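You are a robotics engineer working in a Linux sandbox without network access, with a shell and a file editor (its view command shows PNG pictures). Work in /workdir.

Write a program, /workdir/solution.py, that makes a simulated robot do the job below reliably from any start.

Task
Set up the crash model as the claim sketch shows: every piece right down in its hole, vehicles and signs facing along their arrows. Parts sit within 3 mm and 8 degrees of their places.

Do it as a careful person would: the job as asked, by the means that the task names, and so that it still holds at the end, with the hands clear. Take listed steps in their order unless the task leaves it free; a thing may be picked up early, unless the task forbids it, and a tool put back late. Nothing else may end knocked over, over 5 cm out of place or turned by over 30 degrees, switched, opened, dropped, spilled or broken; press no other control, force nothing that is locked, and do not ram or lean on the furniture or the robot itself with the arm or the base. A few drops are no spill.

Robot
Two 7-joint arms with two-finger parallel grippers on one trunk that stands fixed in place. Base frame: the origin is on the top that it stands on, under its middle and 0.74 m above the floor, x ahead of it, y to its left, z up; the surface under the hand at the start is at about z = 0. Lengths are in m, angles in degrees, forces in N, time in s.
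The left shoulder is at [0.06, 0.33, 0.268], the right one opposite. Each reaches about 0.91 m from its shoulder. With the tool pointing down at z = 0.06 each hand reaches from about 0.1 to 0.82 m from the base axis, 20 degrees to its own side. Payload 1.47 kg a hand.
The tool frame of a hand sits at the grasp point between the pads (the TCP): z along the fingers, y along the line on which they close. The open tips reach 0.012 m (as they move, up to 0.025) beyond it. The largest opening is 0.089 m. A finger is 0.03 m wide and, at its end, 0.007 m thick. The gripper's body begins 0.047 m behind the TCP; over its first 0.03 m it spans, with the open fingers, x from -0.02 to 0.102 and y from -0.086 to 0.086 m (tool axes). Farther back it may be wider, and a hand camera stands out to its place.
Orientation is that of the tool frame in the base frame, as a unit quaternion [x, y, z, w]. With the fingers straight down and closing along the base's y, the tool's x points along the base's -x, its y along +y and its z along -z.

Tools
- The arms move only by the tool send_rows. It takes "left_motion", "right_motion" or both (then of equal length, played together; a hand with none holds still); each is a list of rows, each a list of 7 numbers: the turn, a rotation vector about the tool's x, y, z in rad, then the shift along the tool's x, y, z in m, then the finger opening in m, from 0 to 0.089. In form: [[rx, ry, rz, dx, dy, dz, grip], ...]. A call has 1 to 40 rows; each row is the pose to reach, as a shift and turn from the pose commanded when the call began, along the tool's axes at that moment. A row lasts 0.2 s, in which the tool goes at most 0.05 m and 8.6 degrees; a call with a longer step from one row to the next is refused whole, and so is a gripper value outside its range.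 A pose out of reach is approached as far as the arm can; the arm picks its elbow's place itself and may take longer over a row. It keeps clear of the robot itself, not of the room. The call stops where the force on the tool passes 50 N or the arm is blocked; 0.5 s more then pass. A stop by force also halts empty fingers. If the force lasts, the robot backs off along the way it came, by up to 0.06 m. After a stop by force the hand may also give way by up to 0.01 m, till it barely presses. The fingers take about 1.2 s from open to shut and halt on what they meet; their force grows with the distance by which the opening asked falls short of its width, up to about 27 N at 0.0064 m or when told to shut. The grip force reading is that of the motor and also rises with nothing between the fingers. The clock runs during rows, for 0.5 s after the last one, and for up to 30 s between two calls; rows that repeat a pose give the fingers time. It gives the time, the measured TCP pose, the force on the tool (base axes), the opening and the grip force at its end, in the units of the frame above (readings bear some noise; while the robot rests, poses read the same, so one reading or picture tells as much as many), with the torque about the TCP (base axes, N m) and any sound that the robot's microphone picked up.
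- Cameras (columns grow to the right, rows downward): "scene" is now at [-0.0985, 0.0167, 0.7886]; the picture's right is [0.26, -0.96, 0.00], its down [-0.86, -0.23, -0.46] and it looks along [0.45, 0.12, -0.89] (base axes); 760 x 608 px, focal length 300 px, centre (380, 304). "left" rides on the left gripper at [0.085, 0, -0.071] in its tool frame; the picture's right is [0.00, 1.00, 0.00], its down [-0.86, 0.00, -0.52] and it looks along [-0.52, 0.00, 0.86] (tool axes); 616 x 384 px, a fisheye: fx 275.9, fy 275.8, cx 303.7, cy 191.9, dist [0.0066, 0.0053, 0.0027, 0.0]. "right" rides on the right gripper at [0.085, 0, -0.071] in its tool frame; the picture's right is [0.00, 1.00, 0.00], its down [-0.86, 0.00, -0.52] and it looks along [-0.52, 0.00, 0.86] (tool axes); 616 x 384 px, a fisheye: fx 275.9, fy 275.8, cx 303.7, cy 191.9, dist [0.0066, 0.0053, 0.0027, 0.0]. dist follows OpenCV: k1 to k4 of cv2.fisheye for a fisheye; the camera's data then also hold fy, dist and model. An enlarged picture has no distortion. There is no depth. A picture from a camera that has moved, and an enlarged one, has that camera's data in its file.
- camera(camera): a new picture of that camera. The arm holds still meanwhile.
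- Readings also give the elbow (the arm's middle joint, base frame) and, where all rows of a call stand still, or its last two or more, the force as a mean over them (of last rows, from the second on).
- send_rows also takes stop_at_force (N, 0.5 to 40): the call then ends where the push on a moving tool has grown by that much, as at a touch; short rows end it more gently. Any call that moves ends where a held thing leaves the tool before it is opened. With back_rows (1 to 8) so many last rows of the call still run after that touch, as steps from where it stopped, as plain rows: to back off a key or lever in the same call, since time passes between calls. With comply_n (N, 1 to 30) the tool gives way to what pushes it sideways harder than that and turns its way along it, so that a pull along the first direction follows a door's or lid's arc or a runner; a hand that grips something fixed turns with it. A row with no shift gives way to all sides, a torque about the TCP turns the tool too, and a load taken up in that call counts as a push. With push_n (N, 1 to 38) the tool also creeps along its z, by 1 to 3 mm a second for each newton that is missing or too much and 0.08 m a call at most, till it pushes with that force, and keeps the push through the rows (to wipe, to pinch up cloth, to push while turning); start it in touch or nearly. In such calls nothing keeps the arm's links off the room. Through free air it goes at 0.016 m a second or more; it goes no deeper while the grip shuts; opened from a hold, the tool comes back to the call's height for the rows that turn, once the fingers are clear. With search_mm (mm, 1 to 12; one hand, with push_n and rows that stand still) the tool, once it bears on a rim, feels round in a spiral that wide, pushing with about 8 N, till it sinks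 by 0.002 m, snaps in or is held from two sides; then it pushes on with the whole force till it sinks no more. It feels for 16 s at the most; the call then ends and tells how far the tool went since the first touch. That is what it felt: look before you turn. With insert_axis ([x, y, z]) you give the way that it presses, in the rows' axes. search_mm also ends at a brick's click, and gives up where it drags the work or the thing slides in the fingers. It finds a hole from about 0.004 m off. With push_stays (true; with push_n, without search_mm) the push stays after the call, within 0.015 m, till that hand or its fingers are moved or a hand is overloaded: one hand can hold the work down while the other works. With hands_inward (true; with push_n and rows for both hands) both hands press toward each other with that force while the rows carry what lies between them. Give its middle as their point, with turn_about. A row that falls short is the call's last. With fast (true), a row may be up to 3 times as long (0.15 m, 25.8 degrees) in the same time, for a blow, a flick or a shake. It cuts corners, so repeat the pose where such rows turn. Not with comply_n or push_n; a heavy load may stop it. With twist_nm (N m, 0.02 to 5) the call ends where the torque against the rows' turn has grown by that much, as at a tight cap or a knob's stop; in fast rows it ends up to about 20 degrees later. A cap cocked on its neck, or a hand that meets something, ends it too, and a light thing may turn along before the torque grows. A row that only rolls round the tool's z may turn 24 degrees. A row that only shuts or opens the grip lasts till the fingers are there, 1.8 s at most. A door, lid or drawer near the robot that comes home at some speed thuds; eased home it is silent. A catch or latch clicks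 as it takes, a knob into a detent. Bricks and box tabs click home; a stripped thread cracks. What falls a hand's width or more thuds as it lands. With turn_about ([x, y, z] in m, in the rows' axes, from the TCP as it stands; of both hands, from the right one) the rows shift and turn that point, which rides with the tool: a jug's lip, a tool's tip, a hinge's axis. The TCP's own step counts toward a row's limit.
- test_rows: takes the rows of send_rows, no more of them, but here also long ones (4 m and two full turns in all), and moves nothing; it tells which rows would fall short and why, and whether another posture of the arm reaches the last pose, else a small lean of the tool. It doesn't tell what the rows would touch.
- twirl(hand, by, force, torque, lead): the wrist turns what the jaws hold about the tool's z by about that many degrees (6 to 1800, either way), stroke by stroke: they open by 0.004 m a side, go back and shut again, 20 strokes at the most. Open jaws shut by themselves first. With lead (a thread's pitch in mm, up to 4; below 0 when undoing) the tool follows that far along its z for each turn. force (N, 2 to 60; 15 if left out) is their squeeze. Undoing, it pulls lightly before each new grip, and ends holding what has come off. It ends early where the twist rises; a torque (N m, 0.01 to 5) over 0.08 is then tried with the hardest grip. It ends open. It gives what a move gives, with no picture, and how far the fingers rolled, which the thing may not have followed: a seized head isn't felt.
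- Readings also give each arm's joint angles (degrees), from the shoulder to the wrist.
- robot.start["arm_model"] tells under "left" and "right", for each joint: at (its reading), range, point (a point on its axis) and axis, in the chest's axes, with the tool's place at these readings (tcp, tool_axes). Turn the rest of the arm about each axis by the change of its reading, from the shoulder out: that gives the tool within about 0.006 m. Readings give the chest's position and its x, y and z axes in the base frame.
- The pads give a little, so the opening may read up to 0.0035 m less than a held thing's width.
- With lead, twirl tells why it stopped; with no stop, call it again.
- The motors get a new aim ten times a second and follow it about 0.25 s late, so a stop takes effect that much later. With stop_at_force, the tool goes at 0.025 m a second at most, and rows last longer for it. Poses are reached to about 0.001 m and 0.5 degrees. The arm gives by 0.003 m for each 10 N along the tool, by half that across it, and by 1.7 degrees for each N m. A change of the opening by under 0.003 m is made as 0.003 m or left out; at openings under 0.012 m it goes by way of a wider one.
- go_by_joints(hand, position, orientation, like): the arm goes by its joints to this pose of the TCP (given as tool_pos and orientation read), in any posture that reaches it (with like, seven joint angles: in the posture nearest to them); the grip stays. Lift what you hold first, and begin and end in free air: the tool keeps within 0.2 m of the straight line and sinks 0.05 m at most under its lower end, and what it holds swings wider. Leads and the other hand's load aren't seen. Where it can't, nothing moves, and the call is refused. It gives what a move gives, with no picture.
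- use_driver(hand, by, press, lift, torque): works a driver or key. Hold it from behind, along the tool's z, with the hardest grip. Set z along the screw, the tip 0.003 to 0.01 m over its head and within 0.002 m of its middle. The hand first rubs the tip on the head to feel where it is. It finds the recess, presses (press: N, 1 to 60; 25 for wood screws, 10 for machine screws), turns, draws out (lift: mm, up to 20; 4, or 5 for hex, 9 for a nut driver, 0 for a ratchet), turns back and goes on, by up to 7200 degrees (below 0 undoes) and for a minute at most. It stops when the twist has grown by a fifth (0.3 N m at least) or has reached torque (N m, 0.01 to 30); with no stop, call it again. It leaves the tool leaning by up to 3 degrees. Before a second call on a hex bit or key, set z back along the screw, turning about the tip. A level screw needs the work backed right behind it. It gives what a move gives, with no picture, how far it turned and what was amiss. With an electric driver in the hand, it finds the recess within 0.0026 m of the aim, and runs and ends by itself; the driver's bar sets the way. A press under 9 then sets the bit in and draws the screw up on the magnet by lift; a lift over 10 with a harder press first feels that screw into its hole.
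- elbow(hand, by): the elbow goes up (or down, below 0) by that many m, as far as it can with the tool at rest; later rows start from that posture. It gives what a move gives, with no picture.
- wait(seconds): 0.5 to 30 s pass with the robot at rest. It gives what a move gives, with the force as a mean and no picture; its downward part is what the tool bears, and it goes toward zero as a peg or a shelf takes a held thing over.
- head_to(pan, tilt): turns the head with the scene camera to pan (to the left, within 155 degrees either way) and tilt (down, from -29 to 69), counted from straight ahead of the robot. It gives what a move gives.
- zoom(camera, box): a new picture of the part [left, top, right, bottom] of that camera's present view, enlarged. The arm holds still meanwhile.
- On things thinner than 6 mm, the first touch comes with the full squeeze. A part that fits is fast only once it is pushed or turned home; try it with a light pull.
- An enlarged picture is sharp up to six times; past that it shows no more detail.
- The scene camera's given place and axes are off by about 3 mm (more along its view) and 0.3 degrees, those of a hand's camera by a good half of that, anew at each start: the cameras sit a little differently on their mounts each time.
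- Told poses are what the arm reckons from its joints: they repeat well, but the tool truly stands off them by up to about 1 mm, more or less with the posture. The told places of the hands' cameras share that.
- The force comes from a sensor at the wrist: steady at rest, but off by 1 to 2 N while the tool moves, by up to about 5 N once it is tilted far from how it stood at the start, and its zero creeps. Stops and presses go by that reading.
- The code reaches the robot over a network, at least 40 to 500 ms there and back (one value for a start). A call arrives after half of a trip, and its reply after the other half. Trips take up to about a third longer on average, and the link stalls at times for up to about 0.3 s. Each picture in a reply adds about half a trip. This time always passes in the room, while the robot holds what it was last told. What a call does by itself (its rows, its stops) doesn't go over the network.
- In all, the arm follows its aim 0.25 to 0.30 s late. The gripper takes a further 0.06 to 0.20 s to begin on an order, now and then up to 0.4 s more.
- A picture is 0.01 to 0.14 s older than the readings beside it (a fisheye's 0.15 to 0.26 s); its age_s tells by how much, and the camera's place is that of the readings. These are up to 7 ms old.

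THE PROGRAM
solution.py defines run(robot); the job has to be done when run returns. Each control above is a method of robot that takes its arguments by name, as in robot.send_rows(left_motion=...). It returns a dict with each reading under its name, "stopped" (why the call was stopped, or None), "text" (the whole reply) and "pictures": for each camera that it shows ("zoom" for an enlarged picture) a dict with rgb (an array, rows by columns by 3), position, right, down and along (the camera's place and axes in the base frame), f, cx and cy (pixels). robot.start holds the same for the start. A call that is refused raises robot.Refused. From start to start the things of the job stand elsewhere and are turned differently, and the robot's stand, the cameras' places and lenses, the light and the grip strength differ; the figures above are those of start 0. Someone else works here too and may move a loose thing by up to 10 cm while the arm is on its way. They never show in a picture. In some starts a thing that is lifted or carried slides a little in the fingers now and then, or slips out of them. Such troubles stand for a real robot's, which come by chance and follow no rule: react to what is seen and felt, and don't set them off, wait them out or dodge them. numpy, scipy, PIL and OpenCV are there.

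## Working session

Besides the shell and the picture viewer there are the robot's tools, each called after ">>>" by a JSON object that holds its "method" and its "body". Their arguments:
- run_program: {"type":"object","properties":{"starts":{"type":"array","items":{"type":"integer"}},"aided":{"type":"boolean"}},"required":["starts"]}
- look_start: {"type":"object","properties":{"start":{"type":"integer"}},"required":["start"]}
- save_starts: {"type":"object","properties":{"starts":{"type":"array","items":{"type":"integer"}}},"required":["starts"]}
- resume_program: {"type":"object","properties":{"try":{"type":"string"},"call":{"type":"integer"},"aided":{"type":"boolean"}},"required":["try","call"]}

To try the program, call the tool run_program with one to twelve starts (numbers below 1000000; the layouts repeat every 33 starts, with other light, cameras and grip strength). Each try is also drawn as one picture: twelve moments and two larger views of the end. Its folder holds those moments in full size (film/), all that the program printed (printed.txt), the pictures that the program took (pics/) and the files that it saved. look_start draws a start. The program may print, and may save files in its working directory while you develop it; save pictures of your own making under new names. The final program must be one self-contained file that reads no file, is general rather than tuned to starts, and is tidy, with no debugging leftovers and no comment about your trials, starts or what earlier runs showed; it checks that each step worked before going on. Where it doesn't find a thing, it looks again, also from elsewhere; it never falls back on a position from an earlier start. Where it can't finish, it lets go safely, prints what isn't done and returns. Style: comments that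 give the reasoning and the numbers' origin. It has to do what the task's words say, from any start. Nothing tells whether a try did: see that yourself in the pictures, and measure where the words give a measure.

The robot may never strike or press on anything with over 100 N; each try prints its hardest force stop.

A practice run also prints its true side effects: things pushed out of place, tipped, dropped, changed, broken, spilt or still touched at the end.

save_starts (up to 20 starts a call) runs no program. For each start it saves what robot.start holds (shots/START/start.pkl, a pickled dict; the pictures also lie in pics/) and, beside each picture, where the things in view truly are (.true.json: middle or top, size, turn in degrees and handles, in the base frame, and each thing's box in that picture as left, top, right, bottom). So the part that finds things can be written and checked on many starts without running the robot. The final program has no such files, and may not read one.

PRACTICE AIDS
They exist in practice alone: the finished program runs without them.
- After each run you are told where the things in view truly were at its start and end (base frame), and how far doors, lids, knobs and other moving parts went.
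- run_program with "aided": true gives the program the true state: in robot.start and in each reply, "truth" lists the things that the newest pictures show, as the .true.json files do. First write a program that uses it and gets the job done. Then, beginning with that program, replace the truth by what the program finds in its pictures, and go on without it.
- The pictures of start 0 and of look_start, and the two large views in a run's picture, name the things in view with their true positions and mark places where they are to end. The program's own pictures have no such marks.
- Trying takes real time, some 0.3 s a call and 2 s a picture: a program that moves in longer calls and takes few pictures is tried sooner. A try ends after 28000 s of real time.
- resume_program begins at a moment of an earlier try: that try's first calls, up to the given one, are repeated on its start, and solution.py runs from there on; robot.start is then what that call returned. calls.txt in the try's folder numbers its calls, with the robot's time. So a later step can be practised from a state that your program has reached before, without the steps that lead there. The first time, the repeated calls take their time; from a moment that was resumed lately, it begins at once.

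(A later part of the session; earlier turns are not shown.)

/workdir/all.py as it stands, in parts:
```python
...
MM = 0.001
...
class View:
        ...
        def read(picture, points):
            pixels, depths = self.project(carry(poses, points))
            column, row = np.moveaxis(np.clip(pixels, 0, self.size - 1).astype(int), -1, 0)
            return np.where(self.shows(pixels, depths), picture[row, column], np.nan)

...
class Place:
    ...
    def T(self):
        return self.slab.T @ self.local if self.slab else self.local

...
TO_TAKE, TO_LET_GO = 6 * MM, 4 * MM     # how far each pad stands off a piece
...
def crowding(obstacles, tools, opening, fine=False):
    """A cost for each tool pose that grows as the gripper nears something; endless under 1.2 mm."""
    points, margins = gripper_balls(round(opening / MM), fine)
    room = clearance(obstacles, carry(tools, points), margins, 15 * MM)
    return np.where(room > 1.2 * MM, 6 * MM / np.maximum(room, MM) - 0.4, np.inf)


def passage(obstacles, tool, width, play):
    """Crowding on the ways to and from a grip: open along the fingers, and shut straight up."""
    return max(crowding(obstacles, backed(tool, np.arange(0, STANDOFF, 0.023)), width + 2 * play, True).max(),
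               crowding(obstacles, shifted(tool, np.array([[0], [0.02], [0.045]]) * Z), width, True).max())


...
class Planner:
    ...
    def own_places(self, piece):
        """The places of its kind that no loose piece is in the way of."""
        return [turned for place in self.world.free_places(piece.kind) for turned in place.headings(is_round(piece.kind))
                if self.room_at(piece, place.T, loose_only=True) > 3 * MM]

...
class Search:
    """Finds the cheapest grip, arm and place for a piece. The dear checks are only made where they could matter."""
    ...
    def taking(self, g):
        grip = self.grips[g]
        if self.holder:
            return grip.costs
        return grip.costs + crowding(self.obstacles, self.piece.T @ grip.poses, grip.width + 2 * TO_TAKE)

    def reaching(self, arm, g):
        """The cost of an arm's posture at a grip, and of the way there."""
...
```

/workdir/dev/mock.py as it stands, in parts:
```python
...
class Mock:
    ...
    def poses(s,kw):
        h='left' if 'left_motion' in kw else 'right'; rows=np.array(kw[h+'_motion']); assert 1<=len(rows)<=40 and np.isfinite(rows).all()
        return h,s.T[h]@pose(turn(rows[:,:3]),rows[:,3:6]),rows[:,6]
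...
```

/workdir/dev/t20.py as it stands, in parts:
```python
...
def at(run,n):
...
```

```bash
cd /workdir; cat src/c_vision.py src/d_find.py; cat dev/t16.py dev/sum.sh dev/lg.sh
```

```text
# ---------------------------------------------------------------- seeing

BINS = (14, 44, 44)


def colour_bins(rgb):
    """Histogram cell by brightness, redness and blueness. Logarithms make shade a mere shift."""
    log = np.log(np.asarray(rgb, np.float32) + 12)
    cells = [(log.mean(-1) - 2.5) / 3.2, (log[..., 0] - log[..., 1] + 1.2) / 3.0, (log[..., 2] - log[..., 1] + 2) / 3.2]
    return np.ravel_multi_index([np.clip(c * n, 0, n - 1).astype(np.int16) for c, n in zip(cells, BINS)], BINS)


def colour_model(index):
    """How a colour may come out under shade, gloss and what is left of a camera's colour cast."""
    random, count = np.random.default_rng(index), 40000
    shade = random.normal(-0.3, 0.65, (count, 1))
    bounce = np.clip(-shade, 0, 1.3) * random.uniform(-0.4, 1.4, (count, 1)).clip(0)        # the desk lights shaded faces warmly
    light = (np.array(list(COLOURS.values())[index]) / 255) ** 2.2 * np.exp(shade + bounce * [0.17, 0, -0.24])
    light += np.exp(random.normal(-3.7, 1.3, (count, 1))) * (random.random((count, 1)) < 0.3)
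    rgb = 255 * light ** (1 / 2.2) * random.normal(1, 0.025, (count, 3)) + random.normal(0, 1.5, (count, 3))
    counts = np.bincount(colour_bins(np.clip(rgb, 0, 255)), minlength=np.prod(BINS)).reshape(BINS)
    return gaussian_filter(counts / count, 0.5).ravel()


@lru_cache(None)
def colour_odds():
    """Log odds of each colour, for each histogram cell, against the surroundings: mostly desk and wood."""
    models = np.array([colour_model(index) for index in range(UNKNOWN)])
    around = 0.5 * models[COLOUR_INDEX["desk"]] + 0.2 * models[COLOUR_INDEX["wood"]] + 0.3 * models.mean(0) + 1e-6
    return np.log(np.clip(0.15 + np.vstack([models, 0.85 * around]) / around, 0, 20)).astype(np.float32)


class View:
    """One enlarged (pinhole) picture and what is known to be in it."""

    CELL = 4        # px to a cell of the depth buffer

    def __init__(self, picture, camera, gain):
        self.camera, self.origin = camera, camera[:3, 3]
        self.f, self.middle = picture["f"], np.array([picture["cx"], picture["cy"]]) - 0.5
        rgb = picture["rgb"].astype(np.float32)
        self.size = np.array(rgb.shape[1::-1])
        self.rgb, self.halved = cv2.GaussianBlur(rgb, (0, 0), 0.8), cv2.pyrDown(rgb)
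        self.drawn = {}
        self.tint(gain)

    def tint(self, gain):
        self.rgb, self.halved = self.rgb * np.float32(gain), self.halved * np.float32(gain)
        self.bins = colour_bins(self.halved).astype(np.int32)
        self.expect([])

    def project(self, points):
        """Pixel and depth of points."""
        local = (points - self.origin) @ self.camera[:3, :3]
        return local[..., :2] / np.maximum(local[..., 2:], 0.01) * self.f + self.middle, local[..., 2]

    def rays(self, pixels):
        """Rays through pixels, scaled to a depth of 1."""
        flat = (np.asarray(pixels, float) - self.middle) / self.f
        return np.concatenate([flat, np.ones_like(flat[..., :1])], -1) @ self.camera[:3, :3].T

    def reaches(self, point, *millimetres):
        """Lengths at a point in px, as far as an edge is to be looked for."""
        return [int(np.clip(mm * MM * self.f / norm(point - self.origin), 2, 24)) for mm in millimetres]

    def sample(self, points):
        """The colours at points, and which of the points show."""
        pixels, depths = self.project(points)
        colours = cv2.remap(self.rgb, pixels[None].astype(np.float32), None, cv2.INTER_LINEAR)[0]
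        return colours, self.shows(pixels, depths)

    def draw(self, shape, T):
        """Depth and colour of a thing for each cell of the picture."""
        key = id(shape), T.tobytes()
        if key not in self.drawn:
            cells = self.size // self.CELL
            depth, colour = np.full(cells[::-1], np.inf, np.float32), np.full(cells[::-1], UNKNOWN, np.int8)
            origin = carry(inverse(T), self.origin)
            for solid in shape.solids:
                pixels, depths = self.project(carry(T, solid.corners))
                low = np.clip(pixels.min(0) // self.CELL, 0, cells).astype(int)
                high = np.clip(pixels.max(0) // self.CELL + 1, 0, cells).astype(int)
                if depths.max() > 0.01 and (high > low).all():
                    part = np.s_[low[1]:high[1], low[0]:high[0]]
                    centres = (grid(range(low[1], high[1]), range(low[0], high[0]))[:, ::-1] + 0.5) * self.CELL - 0.5
                    t = solid.enter(origin, self.rays(centres) @ T[:3, :3]).reshape(depth[part].shape)
                    colour[part][t < depth[part]] = solid.colour
                    depth[part] = np.minimum(depth[part], t)
            self.drawn[key] = depth, colour, shape
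        return self.drawn[key][:2]

    def expect(self, things):
        """Sets the other things, as (shape, pose): they hide what is behind them and explain their colours."""
        depth = np.full((self.size // self.CELL)[::-1], 9, np.float32)
        colour = np.full(depth.shape, UNKNOWN, np.int8)
        for shape, T in things:
            its_depth, its_colour = self.draw(shape, T)
            colour = np.where(its_depth < depth, its_colour, colour)
            depth = np.minimum(depth, its_depth)
        self.depth, self.behind = cv2.erode(depth, np.ones((3, 3))), colour
        self.explained = np.zeros(self.bins.shape, np.float32)
        for index in set(np.unique(colour)) - {UNKNOWN}:
            near = cv2.dilate((colour == index).astype(np.uint8), np.ones((3, 3)))
            near = cv2.resize(near, self.bins.shape[::-1], interpolation=cv2.INTER_NEAREST)
            self.explained = np.maximum(self.explained, near * colour_odds()[index][self.bins])
        self.maps = {}

    def evidence(self, index, blur=0):
        """A colour's log odds over the picture (at half size), less what the expected things account for."""
        if (index, blur) not in self.maps:
            if blur:
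                self.maps[index, blur] = cv2.GaussianBlur(self.evidence(index), (0, 0), blur / 2)
            else:
                self.maps[index, blur] = np.maximum(colour_odds()[index][self.bins] - self.explained, -1.9)
        return self.maps[index, blur]

    def shows(self, pixels, depths, margin=0):
        """Which points lie in the picture and are not hidden by an expected thing."""
        inside = ((pixels >= margin) & (pixels <= self.size - 1 - margin)).all(-1) & (depths > 0.02)
        cells = (np.clip(pixels, 0, self.size // self.CELL * self.CELL - 1) / self.CELL).astype(int)
        slack = 2 * MM + 3 * self.CELL * depths / self.f        # a surface mustn't hide what rests on it
        return inside & (depths < self.depth[cells[..., 1], cells[..., 0]] + slack)

    def colour_score(self, shape, poses, blur=0):
        """For each pose, the evidence summed over what would show of the thing, in px."""
        if len(poses) > 1500:        # spares memory
            return np.concatenate([self.colour_score(shape, poses[k:k + 1500], blur) for k in range(0, len(poses), 1500)])
        centres = carry(poses, shape.centre)
        towards = np.einsum("nij,ni->nj", poses[:, :3, :3], self.origin - centres)
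        used, which = np.unique(np.argmax(towards @ DIRECTIONS.T, 1), return_inverse=True)
        points, colours, areas = (np.array(column) for column in zip(*map(shape.aspect, used)))
        pixels, depths = self.project(carry(poses, points[which]))
        present, layers = np.unique(colours, return_inverse=True)
        stack = np.array([self.evidence(index, blur) for index in present])
        halves = np.clip(pixels / 2 + 0.5, 0, np.array(self.bins.shape[::-1]) - 1).astype(int)
        values = stack[layers.reshape(colours.shape)[which], halves[..., 1], halves[..., 0]]
        return (values * self.shows(pixels, depths)).mean(1) * areas[which] * (self.f / depths.mean(1)) ** 2

    def holder_score(self, poses, margin):
        """For each pose of a holder, by how much its rim is redder than the desk beside it, and its holes darker."""
        def read(picture, points):
            pixels, depths = self.project(carry(poses, points))
            column, row = np.moveaxis(np.clip(pixels, 0, self.size - 1).astype(int), -1, 0)
            return np.where(self.shows(pixels, depths), picture[row, column], np.nan)

        along = np.linspace(-0.8, 0.8, 9)
        outward = np.repeat([X, -X, Y, -Y], len(along), 0)
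        rim = (outward + np.cross(Z, outward) * np.tile(along, 4)[:, None]) * HOLDER.corners.max(0) * (1, 1, 0)
        log_rgb, px = np.log(self.rgb + 12), self.f / np.median(self.project(poses[:, :3, 3])[1])
        warmth = cv2.GaussianBlur(log_rgb[..., 0] - log_rgb[..., 2], (0, 0), 1.5)
        step = read(warmth, rim - margin * outward) - read(warmth, rim + margin * outward - Z * HOLDER_TOP)
        spots = cv2.morphologyEx(log_rgb[..., 0], cv2.MORPH_BLACKHAT, np.ones((int(14 * MM * px) | 1,) * 2))
        spots = cv2.dilate(spots, np.ones((int(1.3 * margin * px) | 1,) * 2))
        # Wood and desk differ by about 0.2 in warmth. A step of twice that is something else.
        return (np.nansum(0.2 - np.abs(np.clip(step, -0.1, 0.4) - 0.2), 1)
                + np.nansum(np.clip(read(spots, HOLDER_HOLES * MM), 0, 0.7), 1))

    def outline(self, shape, T, most):
        """Points on the visible colour borders of a thing: place, outward normal in the picture, solids."""
        rows, owner = shape.edges
        origin = carry(inverse(T), self.origin)
        sight = rows[:, :3] - origin
        pixels, depths = self.project(carry(T, rows[:, :3]))
        rim = (sight * rows[:, 6:9]).sum(1) * (sight * rows[:, 9:12]).sum(1) < 0
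        chosen = np.flatnonzero(rim & self.shows(pixels, depths, 6))
        chosen = chosen[np.linspace(0, len(chosen) - 1, min(len(chosen), 2 * most)).astype(int)]
        rows, owner, pixels, depths = rows[chosen], owner[chosen], pixels[chosen], depths[chosen]
        along = self.project(carry(T, rows[:, :3] + 0.1 * MM * rows[:, 3:6]))[0] - pixels
        normals = unit(along[:, ::-1] * [1, -1])
        inward = np.array([solid.corners.mean(0) for solid in shape.solids])[owner] - rows[:, :3]
        inward = self.project(carry(T, rows[:, :3] + 0.01 * inward))[0] - pixels
        normals *= -np.sign((normals * inward).sum(1))[:, None]
        # Rays 1.5 px to either side tell which colours meet there, and whether the point is covered.
        _, inner = shape.cast(origin, self.rays(pixels - 1.5 * normals) @ T[:3, :3])
        beyond, outer = shape.cast(origin, self.rays(pixels + 1.5 * normals) @ T[:3, :3])
        slack = 1.5 * MM + 4 * depths / self.f
        good = (inner == owner) & (beyond > depths - slack) & (shape.colours[inner] != shape.colours[outer])
        return rows[good, :3], normals[good], inner[good], outer[good]

    def edges(self, shape, T, reach, most=300):
        """Looks up to `reach` px across the outline for the colour step that suits it best.

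        Gives the points (in the thing's frame), their normals, the pixels found, their weights and solids.
        """
        points, normals, inner, outer = self.outline(shape, T, most)
        if len(points) < 3:
            return points[:0], normals[:0], normals[:0], np.zeros(0), inner[:0]
        pixels = self.project(carry(T, points))[0]
        steps = np.arange(-reach - 4, reach + 5)
        lines = (pixels[:, None] + steps[:, None] * normals[:, None]).astype(np.float32)
        sideways = (1.5 * normals[:, None, ::-1] * [1, -1]).astype(np.float32)
        profile = sum(cv2.remap(self.rgb, lines + k * sideways, None, cv2.INTER_LINEAR, borderMode=cv2.BORDER_REPLICATE)
                      for k in (-1, 0, 1)) / 3
        bins = colour_bins(profile)
        odds = colour_odds()
        belongs = np.tanh((odds[shape.colours[inner, None], bins] - odds[shape.colours[outer, None], bins]) / 2)
        suits = (belongs[:, 1:-7] + belongs[:, 2:-6] - belongs[:, 6:-2] - belongs[:, 7:-1]) / 4
        root = np.sqrt(profile + 12)        # evens out the steps in light and in shade
        slope = norm(root[:, 2:] - root[:, :-2])
        before, here, after = slope[:, 2:-4], slope[:, 3:-3], slope[:, 4:-2]
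        merit = 0.5 * np.log(np.minimum(here, 2.0) + 0.05) + 1.5 * suits - (steps[4:-4] / reach) ** 2
        merit[(here < before) | (here < after)] = -np.inf
        best = np.arange(len(points)), merit.argmax(1)
        curve = np.minimum(before[best] - 2 * here[best] + after[best], -1e-6)
        offset = steps[4:-4][best[1]] + np.clip((before[best] - after[best]) / (2 * curve), -0.5, 0.5)
        weight = np.clip((here[best] - 0.15) / 0.5, 0, 1) * np.clip(0.7 + 1.5 * suits[best], 0.1, 1)
        return points, normals, pixels + offset[:, None] * normals, weight * np.isfinite(merit[best]), inner


def stiffness(shift, spin, axes=np.eye(3)):
    """Information matrix of a pose from its spreads along and about the given axes."""
    both = np.kron(np.eye(2), axes)
    return both @ np.diag(1 / np.concatenate([np.broadcast_to(shift, 3), np.broadcast_to(spin, 3)]) ** 2) @ both.T


SWELL = 0.15 * MM       # blur and glare move a whole outline in or out by about this much


def fit_edges(shape, T, view, prior, reaches, anchor=None, gap_below=None):
    """Fits a pose to the edges in a view (Gauss-Newton, with outliers faded out).

    `prior` is the information that holds it to `anchor` (T if left out). `gap_below` gives a pose's
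    gap to what it rests on, and the point of touch. The outline's swell is a seventh unknown, so that
    it isn't taken for nearness. Returns the pose and the share of the outline that met an edge.
    """
    anchor, swell = T if anchor is None else anchor, 0.0
    prior = np.pad(prior, (0, 1)) + np.diag([0] * 6 + [SWELL ** -2])
    for reach in reaches:
        points, normals, targets, weight, inner = view.edges(shape, T, reach)
        roughness = np.where(shape.colours[inner] == COLOUR_INDEX["green"], 0.7, 0.12) * MM        # a tree's crown is lumpy
        for width in (reach, reach / 2, max(reach / 4, 1.0)):
            centre, placed = carry(T, shape.centre), carry(T, points)
            pixels, depths = view.project(placed)
            miss = ((pixels - targets) * normals).sum(1) + swell * view.f / depths
            tip = -((pixels - view.middle) * normals).sum(1, keepdims=True)
            push = np.hstack([view.f * normals, tip]) / depths[:, None] @ view.camera[:3, :3].T
            J = np.column_stack([push, np.cross(placed - centre, push), view.f / depths])
            scatter = np.hypot(0.5, roughness * view.f / depths)
            w = weight / (1 + (miss / (width * 1.5 * scatter)) ** 2) ** 2
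            w /= scatter ** 2 * max(1, len(miss) / 25)        # neighbours err alike: 25 count as independent
            off = np.concatenate([centre - carry(anchor, shape.centre), turn_of(T[:3, :3] @ anchor[:3, :3].T), [swell]])
            H, g = prior + J.T @ (J * w[:, None]), prior @ off + J.T @ (w * miss)
            if gap_below:
                gap, touch = gap_below(T)
                J = np.concatenate([Z, np.cross(touch - centre, Z), [0]])
                w = 1 / (0.7 * MM) ** 2 / (1 + (gap / (6 * MM)) ** 2) ** 2
                H, g = H + w * np.outer(J, J), g + w * gap * J
            step = -np.linalg.solve(H, g)
            T, swell = nudged(T, step[:6], centre), swell + step[6]
    view.swell = swell  #dbg
    return T, np.minimum(2 * weight, 1) @ np.exp(-0.5 * (miss / (1.7 * scatter)) ** 2) / max(len(miss), 20)


def climb(score, shape, T, shift, spin, rounds=3):
    """Improves a pose by a score: random steps of the given spreads, then ever smaller."""
    random = np.random.default_rng(0)
    spread = np.concatenate([np.broadcast_to(shift, 3), np.broadcast_to(spin, 3)])
    for k in range(rounds):
        steps = random.normal(size=(150, 6)) * spread * 0.6 ** k
        steps[0] = 0
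        poses = nudged(T, steps, carry(T, shape.centre))
        scores = score(poses)
        T = poses[np.argmax(scores)]
    return T, scores.max()


# ---------------------------------------------------------------- finding pieces

VEHICLES = ("car", "pickup", "van", "bus")
SIGNS = ("stop sign", "speed sign", "school sign")
# What gives each kind away: colours, the height (mm) of that part's middle, and its radius (mm).
LANDMARKS = {
    "car": (["red"], 12, 14), "pickup": (["blue"], 13, 14), "van": (["white"], 16, 15), "bus": (["yellow"], 18, 16),
    "marker": (["pink"], 45, 6), "hydrant": (["red"], 12, 7), "barrel": (["orange"], 14, 7),
    "stop sign": (["red", "grey"], 52, 8), "speed sign": (["white", "grey"], 52, 8),
    "school sign": (["yellow", "grey"], 52, 8), "tree": (["green"], 40, 14), "lamp": (["cream", "black"], 62, 5),
}
QUARTER_TURNS = pose(turn(np.arange(4)[:, None] * 90 * DEG * Z))
HALF_TURN = QUARTER_TURNS[2]


def is_round(kind):
    return kind not in VEHICLES + SIGNS


def spread_out(directions, apart):
    kept = []
    for direction in directions:
        if all(direction @ other < np.cos(apart) for other in kept):
            kept.append(direction)
    return kept


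@lru_cache(None)
def postures(kind, any_way):
    """Rotations in which a piece can rest on a flat top, or, with any_way, lean on something."""
    shape = SHAPES[kind]
    volumes = np.array([solid.hull.volume for solid in shape.solids])
    mass_centre = volumes @ np.array([solid.corners.mean(0) for solid in shape.solids]) / volumes.sum()
    planes = ConvexHull(shape.corners).equations
    heights = -(planes[:, :3] @ mass_centre + planes[:, 3])
    feet = mass_centre + heights[:, None] * planes[:, :3]
    stable = (feet @ planes[:, :3].T + planes[:, 3]).max(1) < 0.2 * MM        # the weight falls within that face
    downs = [-Z, *planes[stable, :3][np.argsort(heights[stable])], *(sphere(50) if any_way else [])]
    if is_round(kind):        # rolling about its axis hardly changes its looks
        downs = [np.array([np.hypot(d[0], d[1]), 0, d[2]]) for d in downs]
    rotations = []
    for down in spread_out(downs, 12 * DEG):
        upright = Rotation.align_vectors([-Z], [down])[0].as_matrix()
        yaws = [0] if is_round(kind) and abs(down[2]) > 0.99 else np.arange(0, 360, 20 if any_way else 15)
        rotations += [turn(Z * yaw * DEG) @ upright for yaw in yaws]
    return np.array(rotations)


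class Ground:
    """The desk with the slabs (board and holders) on it."""

    def __init__(self, slabs):
        self.slabs = [(inverse(T), shape.corners.max(0)[:2], T[2, 3]) for shape, T in slabs]

    def height(self, points, inset=1.5 * MM):
        height = np.zeros(points.shape[:-1])
        for back, half, top in self.slabs:
            height[(np.abs(carry(back, points)[..., :2]) < half - inset).all(-1)] = top
        return height

    def seated(self, T):
        """Whether a piece stands with its peg sunk into a slab."""
        top = self.height(T[None, :3, 3])[0]
        return top > 0 and T[2, 2] > 0.97 and T[2, 3] < top + PEG_LENGTH / 2

    def gap_below(self, shape):
        """A function that gives a pose's least gap to the ground and the point where that is."""
        skin = np.vstack([shape.corners, shape.edges[0][::8, :3]])

        def gap(T):
            points = T[None, :3, 3] if self.seated(T) else carry(T, skin)
            gaps = points[:, 2] - self.height(points)
            return gaps.min(), points[np.argmin(gaps)]
        return gap


def peaks(view, kind, allowed, count):
    """Pixels where the kind's landmark colours gather; `allowed` tells which places to search."""
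    colours, height, radius = LANDMARKS[kind]
    found = []
    rays = view.rays((grid(*map(range, view.depth.shape))[:, ::-1] + 0.5) * view.CELL - 0.5)
    mask = np.zeros(len(rays), bool)
    for z in (10 * MM, height * MM + BOARD_TOP):
        depths = (z - view.origin[2]) / np.minimum(rays[:, 2], -1e-3)
        mask |= allowed(view.origin + rays * depths[:, None]) & (depths < view.depth.ravel() + 0.02)
    if not mask.any():
        return found
    size = radius * MM * view.f / np.median(depths[mask]) / view.CELL
    for colour in colours:
        evidence = cv2.resize(np.maximum(view.evidence(COLOUR_INDEX[colour]), -0.3), view.depth.shape[::-1],
                              interpolation=cv2.INTER_AREA)
        blob = cv2.GaussianBlur(evidence, (0, 0), 0.6 * size) - 0.7 * cv2.GaussianBlur(evidence, (0, 0), 2 * size)
        tops = (blob == cv2.dilate(blob, np.ones((2 * int(size) + 3,) * 2))) & mask.reshape(blob.shape) & (blob > 0.12)
        order = np.argsort(-blob[tops])[:count]
        found += list((np.argwhere(tops)[order, ::-1] + 0.5) * view.CELL)
    return found


def guesses(view, kind, ground, pixel, any_way, keep):
    """The likeliest poses of a piece whose landmark shows near that pixel, with their colour scores."""
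    shape, (_, height, radius) = SHAPES[kind], LANDMARKS[kind]
    R, landmark, ray = postures(kind, any_way), Z * height * MM, view.rays(pixel)
    sunk = R[:, 2, 2] > 0.999
    rest = -(R[:, 2] @ shape.corners.T).min(1)
    R = np.concatenate([R, R, R[sunk]])
    z = np.concatenate([rest, rest + HOLDER_TOP, np.full(sunk.sum(), HOLDER_TOP + MM)])
    on_slab = np.arange(len(R)) >= len(rest)
    marks = view.origin + ray * ((z + (R @ landmark)[:, 2] - view.origin[2]) / ray[2])[:, None]
    poses = pose(R, marks - R @ landmark)
    poses = poses[~on_slab | (ground.height(carry(poses, shape.centre), -10 * MM) > 0)]
    reach = radius * MM * (0.9 if kind in VEHICLES else 0.6)
    px = view.f / norm(marks[0] - view.origin)
    poses = np.concatenate([shifted(poses, step) for step in grid((-reach, 0, reach), (-reach, 0, reach), (0,))])
    scores = view.colour_score(shape, poses, round(0.3 * reach * px, 0))
    best = []
    while len(best) < keep and scores.max() > 0:
        T = poses[np.argmax(scores)]
        scores[(angle_between(poses, T) < 35 * DEG) & (np.abs(poses[:, 2, 3] - T[2, 3]) < 8 * MM)] = 0
        score = partial(view.colour_score, shape, blur=round(MM * px, 0))
        best.append(climb(score, shape, T, [0.4 * reach, 0.4 * reach, MM], [4 * DEG, 4 * DEG, 8 * DEG]))
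    return best


def settle(view, kind, ground, T):
    """Measures a resting piece from a guess: its pose, and the share of its outline seen."""
    shape = SHAPES[kind]
    return fit_edges(shape, T, view, stiffness(8 * MM, 12 * DEG), view.reaches(T[:3, 3], 3.5, 2, 1, 0.7),
                     gap_below=ground.gap_below(shape))
exec(open('/workdir/dev/lib.py').read())
def world_of(run):
    n=max(int(f[-7:-4]) for f in glob.glob('runs/%s/v*.pkl'%run))
    rig,v=restore(run,n); W=pickle.load(open('runs/%s/world.pkl'%run,'rb')); w=rig.world
    for t,(k,T) in zip([w.board,*w.holders,w.sketch,w.leaflet,*w.pieces],W['things']): t.T=T; t.measured=True
    w.places=[Place(w.board,T,k) for h,T,k in W['places']]
    return rig
def desc(p):
    piece=p.piece; take=piece.T@p.grip; put=p.place.T@p.grip
    lean=lambda T:np.degrees(np.arccos(-T[2,2]))*(-1 if T[2,0]<0 else 1)
    tip=carry(p.grip,Z*fingertip(p.width))/MM
    return '%-11s up %5.2f %-5s w%2.0f tip %-20s lean %4.0f/%4.0f cost %.1f -> %s'%(piece.kind,piece.T[2,2],p.arm.hand,p.width/MM,tip.round(0),lean(take),lean(put),p.cost,'OWN' if p.place.kind else 'hole' if p.place.slab else 'flat %s'%p.place.T[2,:3].round(1))
def simulate(rig,verbose=True):
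    w=rig.world; pl=Planner(rig); t00=time.time(); n=0
    while n<30:
        for piece in w.pieces:
            if piece.place or piece.T is None: continue
            t=time.time(); p=pl.plan(piece)
            if p: break
            print('   no plan for',piece.kind,'%.1fs'%(time.time()-t))
        else: break
        if verbose or not p.place.kind or p.cost>9 or time.time()-t>5: print(desc(p),'%.1fs'%(time.time()-t))
        piece.T=p.place.T; n+=1
        if p.place.kind: piece.place=p.place.drawn
    print('moves',n,'left',[p.kind for p in w.pieces if not p.place],'%.0fs'%(time.time()-t00))
if __name__=='__main__':
    for k in []:
        t=time.time(); g=grips_of(k); print(k,len(g),sum(len(x.poses) for x in g),sorted({round(x.width/MM) for x in g}),'%.1fs'%(time.time()-t))
    for run in sys.argv[1:]: print(run); simulate(world_of(run),False)
#!/bin/bash
# sum.sh run... : one line per move
for r in "$@"; do echo "== $r"; grep -h "MOVE\|in hand\|sits?\|pushed\|SETBACK\|no way\|no plan\|REVIEW\|END\|unwound\|stopped\|FAULT\|searched" /workdir/runs/$r/log.txt | sed 's/^\[[0-9]*\] *//' | awk '/^MOVE/{s=$0; sub(/tip \[[^]]*\] /,"",s); sub(/^MOVE /,"",s); printf "\n%s:",s; next} /in hand/{printf " %s",$4; next} /pushed/{printf " L%s",$3; next} /sits/{ if ($0 !~ /scene/) {for(i=1;i<=NF;i++) if($i=="share") printf " C%s",$(i+1)}; next} /^no plan/{if ($0!=last) printf " [%s]",$0; last=$0; next} {printf " [%s]",substr($0,1,70)}'; echo; done
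#!/bin/bash
# lg.sh run t0 t1 : log between robot times
awk -v a=$2 -v b=$3 '{ if (match($0,/t=[0-9]+/)) t=substr($0,RSTART+2,RLENGTH-2)+0; if (t>=a && t<=b) print }' runs/$1/log.txt | grep -v "missed by [2-4]\.\|rival\|holder moved" | sed 's/^\[[0-9]*\] *//; s/  */ /g; s/picture \([0-9]*\) \([a-z]\)[a-z]* t=/#\1\2 t=/' | cut -c1-160 | awk '/^#/{printf "%s ", $0; next}{print}'
```

```bash
cd /workdir; bash dev/sum.sh 016_start27 016_start19 | cut -c1-200 | tail -80
```

```text
== 016_start27

car up -0.15 left w68 lean 59/-40 cost 14.9 -> OWN t=225: 0.82 0.74 0.89 L-0.1 C0.90
pickup up 1.00 right w24 lean -20/-20 cost 4.2 -> OWN t=263: 0.90 0.84 0.86 L0.3 C0.88 [no plan for van]
bus up 0.96 right w24 lean -17/0 cost 2.3 -> OWN t=305: 0.93 0.93 0.93 L0.1 C0.94
marker up 1.00 right w14 lean -20/-20 cost 3.2 -> OWN t=348: 0.97 0.93 0.92 L0.1 C0.96
van up -0.09 left w72 lean -35/-34 cost 8.2 -> flat [ 0.   1.  -0.1] t=381: 0.83 0.89 [stopped: send_rows stopped in row 6 (left hand): the force on the tool]
van up -0.10 left w27 lean -6/-6 cost 3.0 -> flat [ 0.   1.  -0.1] t=424: [no way] 0.83 0.84 [stopped: send_rows stopped in row 6 (left hand): the force on the tool]
van up -0.09 left w72 lean -35/60 cost 11.0 -> OWN t=460: 0.77 0.79 0.85 L0.4 C0.88
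hydrant up 0.89 left w15 lean -43/-20 cost 5.6 -> OWN t=506: 0.94 0.93 [stopped: send_rows stopped in row 6 (left hand): the force on the tool]
hydrant up -0.03 left w16 lean -18/-18 cost 5.2 -> flat [-1.  0. -0.] t=549: 0.94 0.92 [stopped: send_rows stopped in row 6 (left hand): the force on the tool]
hydrant up -0.03 left w15 lean -9/-9 cost 4.9 -> flat [-1. -0. -0.] t=581: 0.94 0.94 [stopped: send_rows stopped in row 6 (left hand): the force on the tool]
hydrant up -0.03 left w15 lean -8/-8 cost 4.9 -> flat [ 0.  1. -0.] t=608: 0.90 0.95 [stopped: send_rows stopped in row 6 (left hand): the force on the tool]
hydrant up -0.03 left w15 lean -8/-8 cost 4.9 -> flat [ 1.  0. -0.] t=636: 0.90 0.94 [stopped: send_rows stopped in row 6 (left hand): the force on the tool]
hydrant up -0.03 left w15 lean -8/-8 cost 4.9 -> flat [ 1. -0. -0.] t=665: 0.92 0.96 [stopped: send_rows stopped in row 6 (left hand): the force on the tool]
hydrant up -0.03 left w15 lean -8/-8 cost 4.9 -> flat [ 1.  0. -0.] t=694: 0.91 0.94 [stopped: send_rows stopped in row 6 (left hand): the force on the tool]
hydrant up -0.03 left w15 lean -8/-8 cost 4.9 -> flat [ 1.  0. -0.] t=724: 0.91 0.95 [stopped: send_rows stopped in row 6 (left hand): the force on the tool]
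hydrant up -0.03 left w15 lean -8/-8 cost 5.0 -> flat [ 1.  0. -0.] t=753: 0.91 0.94 [stopped: send_rows stopped in row 6 (left hand): the force on the tool]
hydrant up -0.03 left w15 lean -8/-8 cost 5.0 -> flat [ 1. -0. -0.] t=782: 0.93 0.94 [stopped: send_rows stopped in row 6 (left hand): the force on the tool]
hydrant up -0.03 left w15 lean -8/-8 cost 5.0 -> flat [ 1. -0. -0.] t=810: 0.92 0.96 [stopped: send_rows stopped in row 6 (left hand): the force on the tool]
hydrant up -0.03 left w15 lean -8/-8 cost 5.0 -> flat [ 1.  0. -0.] t=839: 0.91 0.94 [stopped: send_rows stopped in row 6 (left hand): the force on the tool]
barrel up 1.00 left w15 lean -10/-10 cost 3.5 -> OWN t=867: 0.88 0.92 0.91 L-0.9 C0.92
barrel up 1.00 left w15 lean -20/-20 cost 3.7 -> OWN t=905: 0.89 0.73 0.91 L-0.3 C0.93
stop sign up 1.00 left w5 lean 10/10 cost 2.1 -> OWN t=943: 0.84 0.83 0.80 L0.8 C0.92
stop sign up 1.00 left w5 lean -10/-10 cost 2.3 -> OWN t=977: 0.90 0.79 0.84 L-0.7 C0.94
speed sign up 1.00 left w5 lean -10/-10 cost 2.6 -> OWN t=1010: 0.93 0.85 0.91 L-0.4 C0.94
school sign up 1.00 right w5 lean -10/-10 cost 2.9 -> OWN t=1046: 0.87 0.82 0.80 L1.4 C0.80
tree up 1.00 right w32 lean -20/-20 cost 3.6 -> OWN t=1088: 0.95 0.91 0.93 L0.6 C0.92
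tree up 0.21 right w32 lean 58/-20 cost 7.2 -> OWN t=1127: 0.92 0.90 0.91 L0.5 C0.91
lamp up 1.00 right w13 lean -20/-20 cost 3.3 -> OWN t=1169: 0.95 0.97 0.94 L-0.6 C0.96 [REVIEW t=1203] [REVIEW t=1209] [REVIEW t=1209] [REVIEW t=1209] [END ['hydrant'] 1208.7]
== 016_start19

car up 1.00 right w24 lean 10/11 cost 2.6 -> OWN t=229: 0.86 0.83 0.80 L0.3 C0.72
pickup up 1.00 right w26 lean -0/0 cost 2.7 -> OWN t=273: 0.84 0.81 0.89 L-0.5 C0.87
van up -0.09 left w72 lean 45/44 cost 8.5 -> flat [ 0.  -1.  -0.1] t=307: 0.91 0.84 [stopped: send_rows stopped in row 6 (left hand): the force on the tool]
van up -0.10 left w72 lean 55/-40 cost 11.2 -> OWN t=357: 0.87 0.82 0.87 L0.5 C0.88
bus up 0.96 left w28 lean 36/20 cost 18.2 -> OWN t=397: [unwound [ 27.  35.   6.  73.  18. 106.  33.]] [no way] [unwound [-44. -28.  -0. 105.  -0. 104.   0.]] [no way] [no way] 0.81 0.91 0.87 L0.1 C0.
bus up 1.00 right w24 lean -0/0 cost 2.0 -> OWN t=457: 0.84 0.88 0.86 L0.3 C0.89
marker up 1.00 right w14 lean -20/-20 cost 3.2 -> OWN t=493: 0.98 0.88 0.87 L-0.4 C0.96
hydrant up 1.00 left w15 lean -20/-20 cost 4.9 -> OWN t=527: 0.94 0.93 0.93 L6.8 L-2.9 C0.99
barrel up 1.00 left w15 lean -10/-10 cost 3.9 -> OWN t=573: 0.93 0.90 0.90 L0.1 C0.87
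barrel up 1.00 left w15 lean -10/-10 cost 4.5 -> OWN t=604: [SETBACK the barrel didn't come between the pads]
barrel up 1.00 left w15 lean -10/-10 cost 3.0 -> OWN t=618: [SETBACK there is no grip on the barrel] [no plan for barrel]
stop sign up 1.00 left w5 lean -0/-0 cost 2.1 -> OWN t=621: 0.81 0.72 0.85 L0.5 C0.85
stop sign up 1.00 left w5 lean -10/-10 cost 2.3 -> OWN t=657: 0.82 0.85 0.91 L-0.1 C0.92
speed sign up 1.00 left w5 lean -20/-20 cost 2.7 -> OWN t=697: 0.83 0.76 0.80 L-0.4 C0.92
school sign up 1.00 left w5 lean 10/10 cost 2.7 -> OWN t=738: 0.83 0.78 0.72 L-1.2 C0.91
tree up 1.00 left w32 lean -20/-20 cost 4.1 -> OWN t=778: 0.88 0.87 0.89 L7.6 0.91 L9.3 0.90 L0.4 C0.91
tree up 1.00 left w32 lean -9/-10 cost 3.5 -> OWN t=840: 0.84 [searched: 0.59 -> 0.88] 0.88 0.90 0.83 L7.8 0.84 L10.2 0.84 L0.9 C0.97
lamp up 1.00 left w13 lean -10/-10 cost 3.3 -> OWN t=906: 0.90 0.78 0.93 L-0.5 C0.93 [REVIEW t=944] [REVIEW t=950] [REVIEW t=950] [REVIEW t=950] [END ['barrel'] 949.9]
```

```bash
cd /workdir; bash dev/lg.sh 016_start27 500 585 | cut -c1-220; bash dev/lg.sh 016_start19 600 622 | cut -c1-220; bash dev/lg.sh 016_start19 395 458 | cut -c1-220
```

```text
#105l t=506 refit board share 0.97 [0.12 0.15 0. ] [-0.06 0.09 -0.02]
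sits? van left share 0.88 [-0.04 -0.02 0.01] [-0.25 0.05 -1.13]
truth: err [ 0.7 0.9 -0. ] yaw 1 tilt 0/0 z 0.031
MOVE hydrant up 0.89 left w15 tip [-6. 9. 13.] lean -43/-20 cost 5.6 -> OWN t=506
posture off [ 52. -2. -52. -0. -6. -1. 7.] links 100 mm
#106l t=515 refit holder share 0.97 [-0.52 2.81 -0.03] [0.19 0.59 0.55]
examined hydrant as hydrant 0.89 [183. 352.9 7.8] moved 12.3 up -0.03 gap 0.2 plain
truth: err [ 1. 0.9 -0.2] yaw 19 tilt 92/92 z 0.008
replan hydrant up -0.03 left w16 tip [-3. -0. 13.] lean -28/-28 cost 9.9 -> flat [-1. -0. -0.]
posture off [ 21. -1. -23. -0. -8. 1. 8.] links 63 mm
#107l t=522 refit holder share 0.98 [0.15 0.01 0.09] [ 0.03 0.07 -0.12]
examined hydrant as hydrant 0.94 [183. 353. 7.8] moved 0.2 up -0.03 gap 0.2 plain
truth: err [ 1. 1. -0.2] yaw -1 tilt 92/92 z 0.008
replan hydrant up -0.03 left w16 tip [-3. 0. 13.] lean -28/-28 cost 8.4 -> flat [-1. 0. -0.]
gripped True gap 16.0 of 16.0 off [ 0.29 -0.39 0.1 ]
#108l t=533 yaws ['1:0.93', '1:0.94', '1:0.94', '44:0.55', '89:0.87', '1:0.93']
in hand: share 0.94 moved [ 0.01 -0.25 0.06] [ 1.28 -0.23 0.86]
truth: err [ 1.1 0.6 -0.4] yaw -38 tilt 92/92 z 0.053
put hydrant up -0.03 left w16 tip [-3. 0. 13.] lean -28/-28 cost 1.2 -> flat [-1. 0. -0.]
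bearings left [1.17 0.14 0.87] 0.4 deg
posture off [-9. 1. 11. 0. -4. -1. 3.] links 100 mm
#109l t=539 in hand: share 0.93 moved [ 0.01 -0.05 0.13] [-0.29 0.27 -0.21]
truth: err [1.1 0.3 0.6] yaw -36 tilt 92/92 z 0.093
stopped: send_rows stopped in row 6 (left hand): the force on the tool changed by as much as was asked; the commanded pose now lies on the row's line, as far al
#110l t=549 refit board share 0.87 [-0.64 0.52 -0.22] [ 0.52 -0.02 -0.14]
examined hydrant as hydrant 0.94 [ 159.6 -138. 7.7] moved 0.6 up -0.03 gap 0.1 plain
truth: err [ 0.6 1. -0.3] yaw -6 tilt 92/92 z 0.008
MOVE hydrant up -0.03 left w16 tip [ 0. -0. 12.] lean -18/-18 cost 5.2 -> flat [-1. 0. -0.] t=549
posture off [-10. 1. 11. -0. -5. -0. 3.] links 100 mm
#111l t=556 examined hydrant as hydrant 0.96 [ 159.7 -137.8 7.9] moved 0.3 up -0.02 gap 0.2 plain
truth: err [ 0.7 1.2 -0.1] yaw -9 tilt 91/92 z 0.008
replan hydrant up -0.02 left w15 tip [ 1. -0. 22.] lean -9/-9 cost 4.9 -> flat [-1. 0. -0.]
gripped True gap 15.1 of 15.0 off [ 0.62 0.17 -0.38]
#112l t=567 yaws ['4:0.94', '4:0.93', '5:0.94', '47:0.61', '73:0.65', '4:0.94']
in hand: share 0.94 moved [-0.52 -0.45 -0. ] [ 4.62 -0.4 -0.47]
truth: err [1.1 0.2 0.1] yaw 11 tilt 91/91 z 0.053
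put hydrant up -0.02 left w15 tip [ 1. 0. 22.] lean -9/-9 cost 1.1 -> flat [-1. 0.1 -0. ]
posture off [-6. 0. 7. 0. -2. -0. 2.] links 99 mm
#113l t=572 in hand: share 0.92 moved [-0.02 0.46 -0.19] [-0.07 0.9 -0.29]
truth: err [ 0.5 1. -0.6] yaw 21 tilt 92/91 z 0.093
stopped: send_rows stopped in row 6 (left hand): the force on the tool changed by as much as was asked; the commanded pose now lies on the row's line, as far al
#114l t=581 refit board share 0.99 [0.1 0.35 0.07] [-0.35 0.03 0.23]
examined hydrant as hydrant 0.93 [ 180.3 -158.3 7.7] moved 0.5 up -0.03 gap 0.1 plain
truth: err [ 0.3 0.7 -0.3] yaw 6 tilt 91/92 z 0.008
MOVE hydrant up -0.03 left w15 tip [ 1. 0. 22.] lean -9/-9 cost 4.9 -> flat [-1. -0. -0.] t=581
posture off [-12. 0. 13. 0. -5. -1. 3.] links 100 mm
#100l t=604 refit board share 0.95 [-0.52 -0.03 -0.17] [ 0.03 -0.08 -0.09]
sits? barrel left share 0.87 [0.1 0.06 0.31] [ 0.67 -0.79 -0.19]
truth: err [-0.3 -1.3 -0.4] yaw -1 tilt 0/0 z 0.027
MOVE barrel up 1.00 left w15 tip [ 0. -9. 7.] lean -10/-10 cost 4.5 -> OWN t=604
posture off [ 12. -0. -11. -1. -5. 1. 4.] links 93 mm
bearings left [ 0.73 -1.57 0.33] 0.3 deg
#101l t=609 refit board share 0.99 [-1.03 -1.33 0.18] [-0.19 0.14 -0.06]
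refit holder share 0.80 [ 1.47 -0.1 -0.08] [0.68 0.05 0.2 ]
examined barrel as barrel 0.91 [379.5 331.5 16.1] moved 3.3 up 1.00 gap 0.0 plain
trued 0.91 -> 0.88 [ 0.02 -0.03 -0.24]
truth: err [-0.5 -2.4 -0.2] yaw -7 tilt 0/0 z 0.016
replan barrel up 1.00 left w15 tip [ 1. -6. 8.] lean -10/-10 cost 2.9 -> OWN
gripped True gap 0.0 of 15.0 off [-0.45 -0.45 0.05]
SETBACK the barrel didn't come between the pads
MOVE barrel up 1.00 left w15 tip [ 1. -6. 8.] lean -10/-10 cost 3.0 -> OWN t=618
posture off [ 11. -1. -11. -0. -5. 1. 3.] links 93 mm
#102l t=621 refit board share 0.98 [-0.31 0.41 0.03] [ 0.06 0.02 -0.06]
refit holder share 0.72 [-0.46 0.21 0.08] [-0.19 -0.03 0.27]
examined barrel as barrel 0.92 [346.5 322.2 8.7] moved 35.1 up -0.08 gap -0.1 plain
truth: err [-1.5 -1.8 -0.3] yaw 5 tilt 95/95 z 0.009
SETBACK there is no grip on the barrel
no plan for barrel
MOVE stop sign up 1.00 left w5 tip [ 0. -0. 37.] lean -0/-0 cost 2.1 -> OWN t=621
posture off [-5. -0. 6. 0. -3. 0. 2.] links 100 mm
bearings left [-1.24 0.16 0.62] 0.2 deg
#75l t=397 refit board share 0.93 [-0.48 -0.12 0.11] [-0.05 -0.08 0.18]
refit holder share 0.89 [ 2.35 1.25 -0.14] [-0.1 -0.03 0.53]
sits? van left share 0.88 [ 0.17 -0.07 0.27] [-0.04 0.09 0.14]
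truth: err [-0.4 -0. -1.1] yaw -0 tilt 0/0 z 0.031
MOVE bus up 0.96 left w28 tip [-15. 0. 7.] lean 36/20 cost 18.2 -> OWN t=397
test of 38 + 2 left hand would fall short: row ..40 (row 39: the arm would meet the robot's body; short by 0.066 m and 0.0 degrees; no clear posture reaches the
test of 38 + 2 left hand would fall short: row ..40 (row 39: the arm would meet the robot's body; short by 0.066 m and 0.0 degrees; no clear posture reaches the
test of 38 + 2 left hand would fall short: row ..40 (row 39: the arm would meet the robot's body; short by 0.066 m and 0.0 degrees; no clear posture reaches the
unwound [ 27. 35. 6. 73. 18. 106. 33.]
test of 37 + 2 left hand would fall short: row ..39 (row 38: the arm would meet the robot's body; short by 0.026 m and 0.0 degrees; no clear posture reaches the
test of 38 + 2 left hand would fall short: row ..40 (row 39: the arm would meet the robot's body; short by 0.026 m and 0.0 degrees; no clear posture reaches the
test of 38 + 2 left hand would fall short: row ..40 (row 39: the arm would meet the robot's body; short by 0.026 m and 0.0 degrees; no clear posture reaches the
no way
replan bus up 0.96 right w24 tip [10. 0. 30.] lean 56/40 cost 6.8 -> hole
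posture off [ 34. -3. -20. -0. -11. 1. 14.] links 100 mm
test of 36 + 2 right hand would fall short: row ..38 (row 37: the arm would meet the robot's body; short by 0.018 m and 0.0 degrees; no clear posture reaches th
test of 32 + 2 right hand would fall short: row ..34 (row 33: the arm would meet the robot's body; short by 0.018 m and 0.0 degrees; no clear posture reaches th
test of 32 + 2 right hand would fall short: row ..34 (row 33: the arm would meet the robot's body; short by 0.018 m and 0.0 degrees; no clear posture reaches th
unwound [-44. -28. -0. 105. -0. 104. 0.]
test of 37 + 2 right hand would fall short: row 38 (row 38: the arm would meet the robot's body; short by 0.016 m and 0.0 degrees; no clear posture reaches the 
test of 34 + 2 right hand would fall short: row 35 (row 35: the arm would meet the robot's body; short by 0.016 m and 0.0 degrees; no clear posture reaches the 
test of 31 + 2 right hand would fall short: row 32 (row 32: the arm would meet the robot's body; short by 0.016 m and 0.0 degrees; no clear posture reaches the 
no way
replan bus up 0.96 left w24 tip [11. 0. 31.] lean 66/50 cost 7.9 -> hole
test of 22 + 2 left hand would fall short: row ..24 (row 23: the arm would meet the robot's body; short by 0.012 m and 0.0 degrees; another posture of the arm r
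test of 35 + 2 left hand would fall short: row ..37 (row 36: the arm would meet the robot's body; short by 0.012 m and 0.0 degrees; another posture of the arm r
test of 38 + 2 left hand would fall short: row ..40 (row 22: the arm would meet the other arm; short by 0.013 m and 1.0 degrees; another posture of the arm reac
no way
replan bus up 0.96 right w28 tip [-15. 0. 12.] lean 56/40 cost 18.3 -> hole
posture off [-4. 0. 5. 1. 2. 2. -4.] links 48 mm
bearings left [-1.3 -0.1 0. ] 0.3 deg
#76r t=427 refit holder share 0.90 [-0.21 -0.19 0.09] [ 0.3 -0.13 -0.14]
examined bus as bus 0.89 [175.7 359.2 21.7] moved 0.5 up 0.96 gap 0.1 plain
truth: err [-0.3 0.2 -0.3] yaw -0 tilt 17/16 z 0.022
replan bus up 0.96 right w28 tip [-15. 0. 12.] lean 57/40 cost 18.2 -> hole
gripped True gap 27.6 of 28.0 off [ 0.05 -0.49 -0.03]
#77r t=437 in hand: share 0.81 moved [ 0.25 -0.07 0.22] [ 0.05 0.25 -0.24]
truth: err [0.2 0.4 0.8] yaw -0 tilt 17/16 z 0.066
put bus up 0.96 right w28 tip [-15. -0. 12.] lean 57/40 cost 2.1 -> hole
posture off [ 4. 0. -4. 0. 1. -1. -0.] links 100 mm
#78r t=442 in hand: share 0.91 moved [ 0.11 0.21 -0.84] [-0.61 0.18 -0.08]
truth: err [ 0.3 -0.6 -0. ] yaw -0 tilt 1/1 z 0.116
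refit board share 0.96 [ 0.19 -0.2 0.27] [-0.29 -0.12 0.02]
#79r t=446 in hand: share 0.87 moved [0.28 0.19 0.83] [ 0.58 -0.32 0.16]
truth: err [ 0.2 -0.4 -0.1] yaw 0 tilt 1/1 z 0.054
refit board share 0.94 [-0.04 0.06 0.05] [ 0.05 -0.06 -0.03]
pushed: left 0.1 drift [ 0.34 0.68 -11.86] [ 0.11 -0.25 0.04] force [-0.8, -0.8, 7.3]
eased [-0.4 -0.5 0. ] [0.8, 1.4, 2.8]
bearings right [-0.62 -0.97 -0.97] 0.1 deg
#80r t=457 refit board share 0.97 [ 0.15 0.09 -0.03] [0.02 0.16 0.02]
sits? bus right share 0.89 [-0.01 -0.25 0.04] [ 0.06 -0.81 0.32]
truth: err [ 0.2 -0.3 -0.6] yaw -0 tilt 0/0 z 0.033
MOVE bus up 1.00 right w24 tip [ 0. 0. 21.] lean -0/0 cost 2.0 -> OWN t=457
posture off [-0. 0. 0. -1. -0. 1. 0.] links 100 mm
```

```bash
cd /workdir; cat > dev/t24.py <<'EOF'
exec(open('/workdir/dev/t20.py').read().split("if __name__")[0])
rig,v=at(sys.argv[1],int(sys.argv[2])); w=rig.world; piece=w.pieces[int(sys.argv[3])]; pl=Planner(rig)
print(piece.kind,piece.T[:3,3],piece.T[:3,2]); own=pl.own_places(piece); print(len(own))
s=Search(rig,piece); print(len(s.grips))
lean=lambda T:np.degrees(np.arccos(-T[2,2]))*(-1 if T[2,0]<0 else 1)
rows=[]
for g,grip in enumerate(s.grips):
    tool=piece.T@grip.poses[0]; put=own[0].T@grip.poses[0]
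    if abs(lean(put))>66 or abs(tool[2,1])>0.3: continue
    t=s.taking(g)
    pc=np.min([crowding(s.obstacles,p.T@grip.poses,grip.width+2*TO_LET_GO) for p in own],0)
    k=np.argmin(t+pc)
    tool=piece.T@grip.poses[k]
    print('w%.0f lean %4.0f/%4.0f y_z %.2f n=%d fin take %d put %d both %d'%(grip.width/MM,lean(tool),lean(put),tool[2,1],len(t),np.isfinite(t).sum(),np.isfinite(pc).sum(),np.isfinite(t+pc).sum()),'gc %.1f take %.1f put %.1f extra %.1f'%(grip.costs[k],t[k],pc[k],s.extra[g]),
      [round(s.reaching(a,g),1) for a in s.arms] if np.isfinite(t[k]) else '', passage(s.obstacles,tool,grip.width,TO_TAKE) if np.isfinite(t[k]) else '')
EOF
python dev/t24.py 016_start27 111 5
```

```text
Traceback (most recent call last):
  File "/workdir/dev/t24.py", line 1, in <module>
    exec(open('/workdir/dev/t20.py').read().split("if __name__")[0])
    ~~~~^^^^^^^^^^^^^^^^^^^^^^^^^^^^^^^^^^^^^^^^^^^^^^^^^^^^^^^^^^^^
  File "<string>", line 1
    exec(open('/workdir/dev/t16.py').read().split("
                                                  ^
SyntaxError: unterminated string literal (detected at line 1)
```

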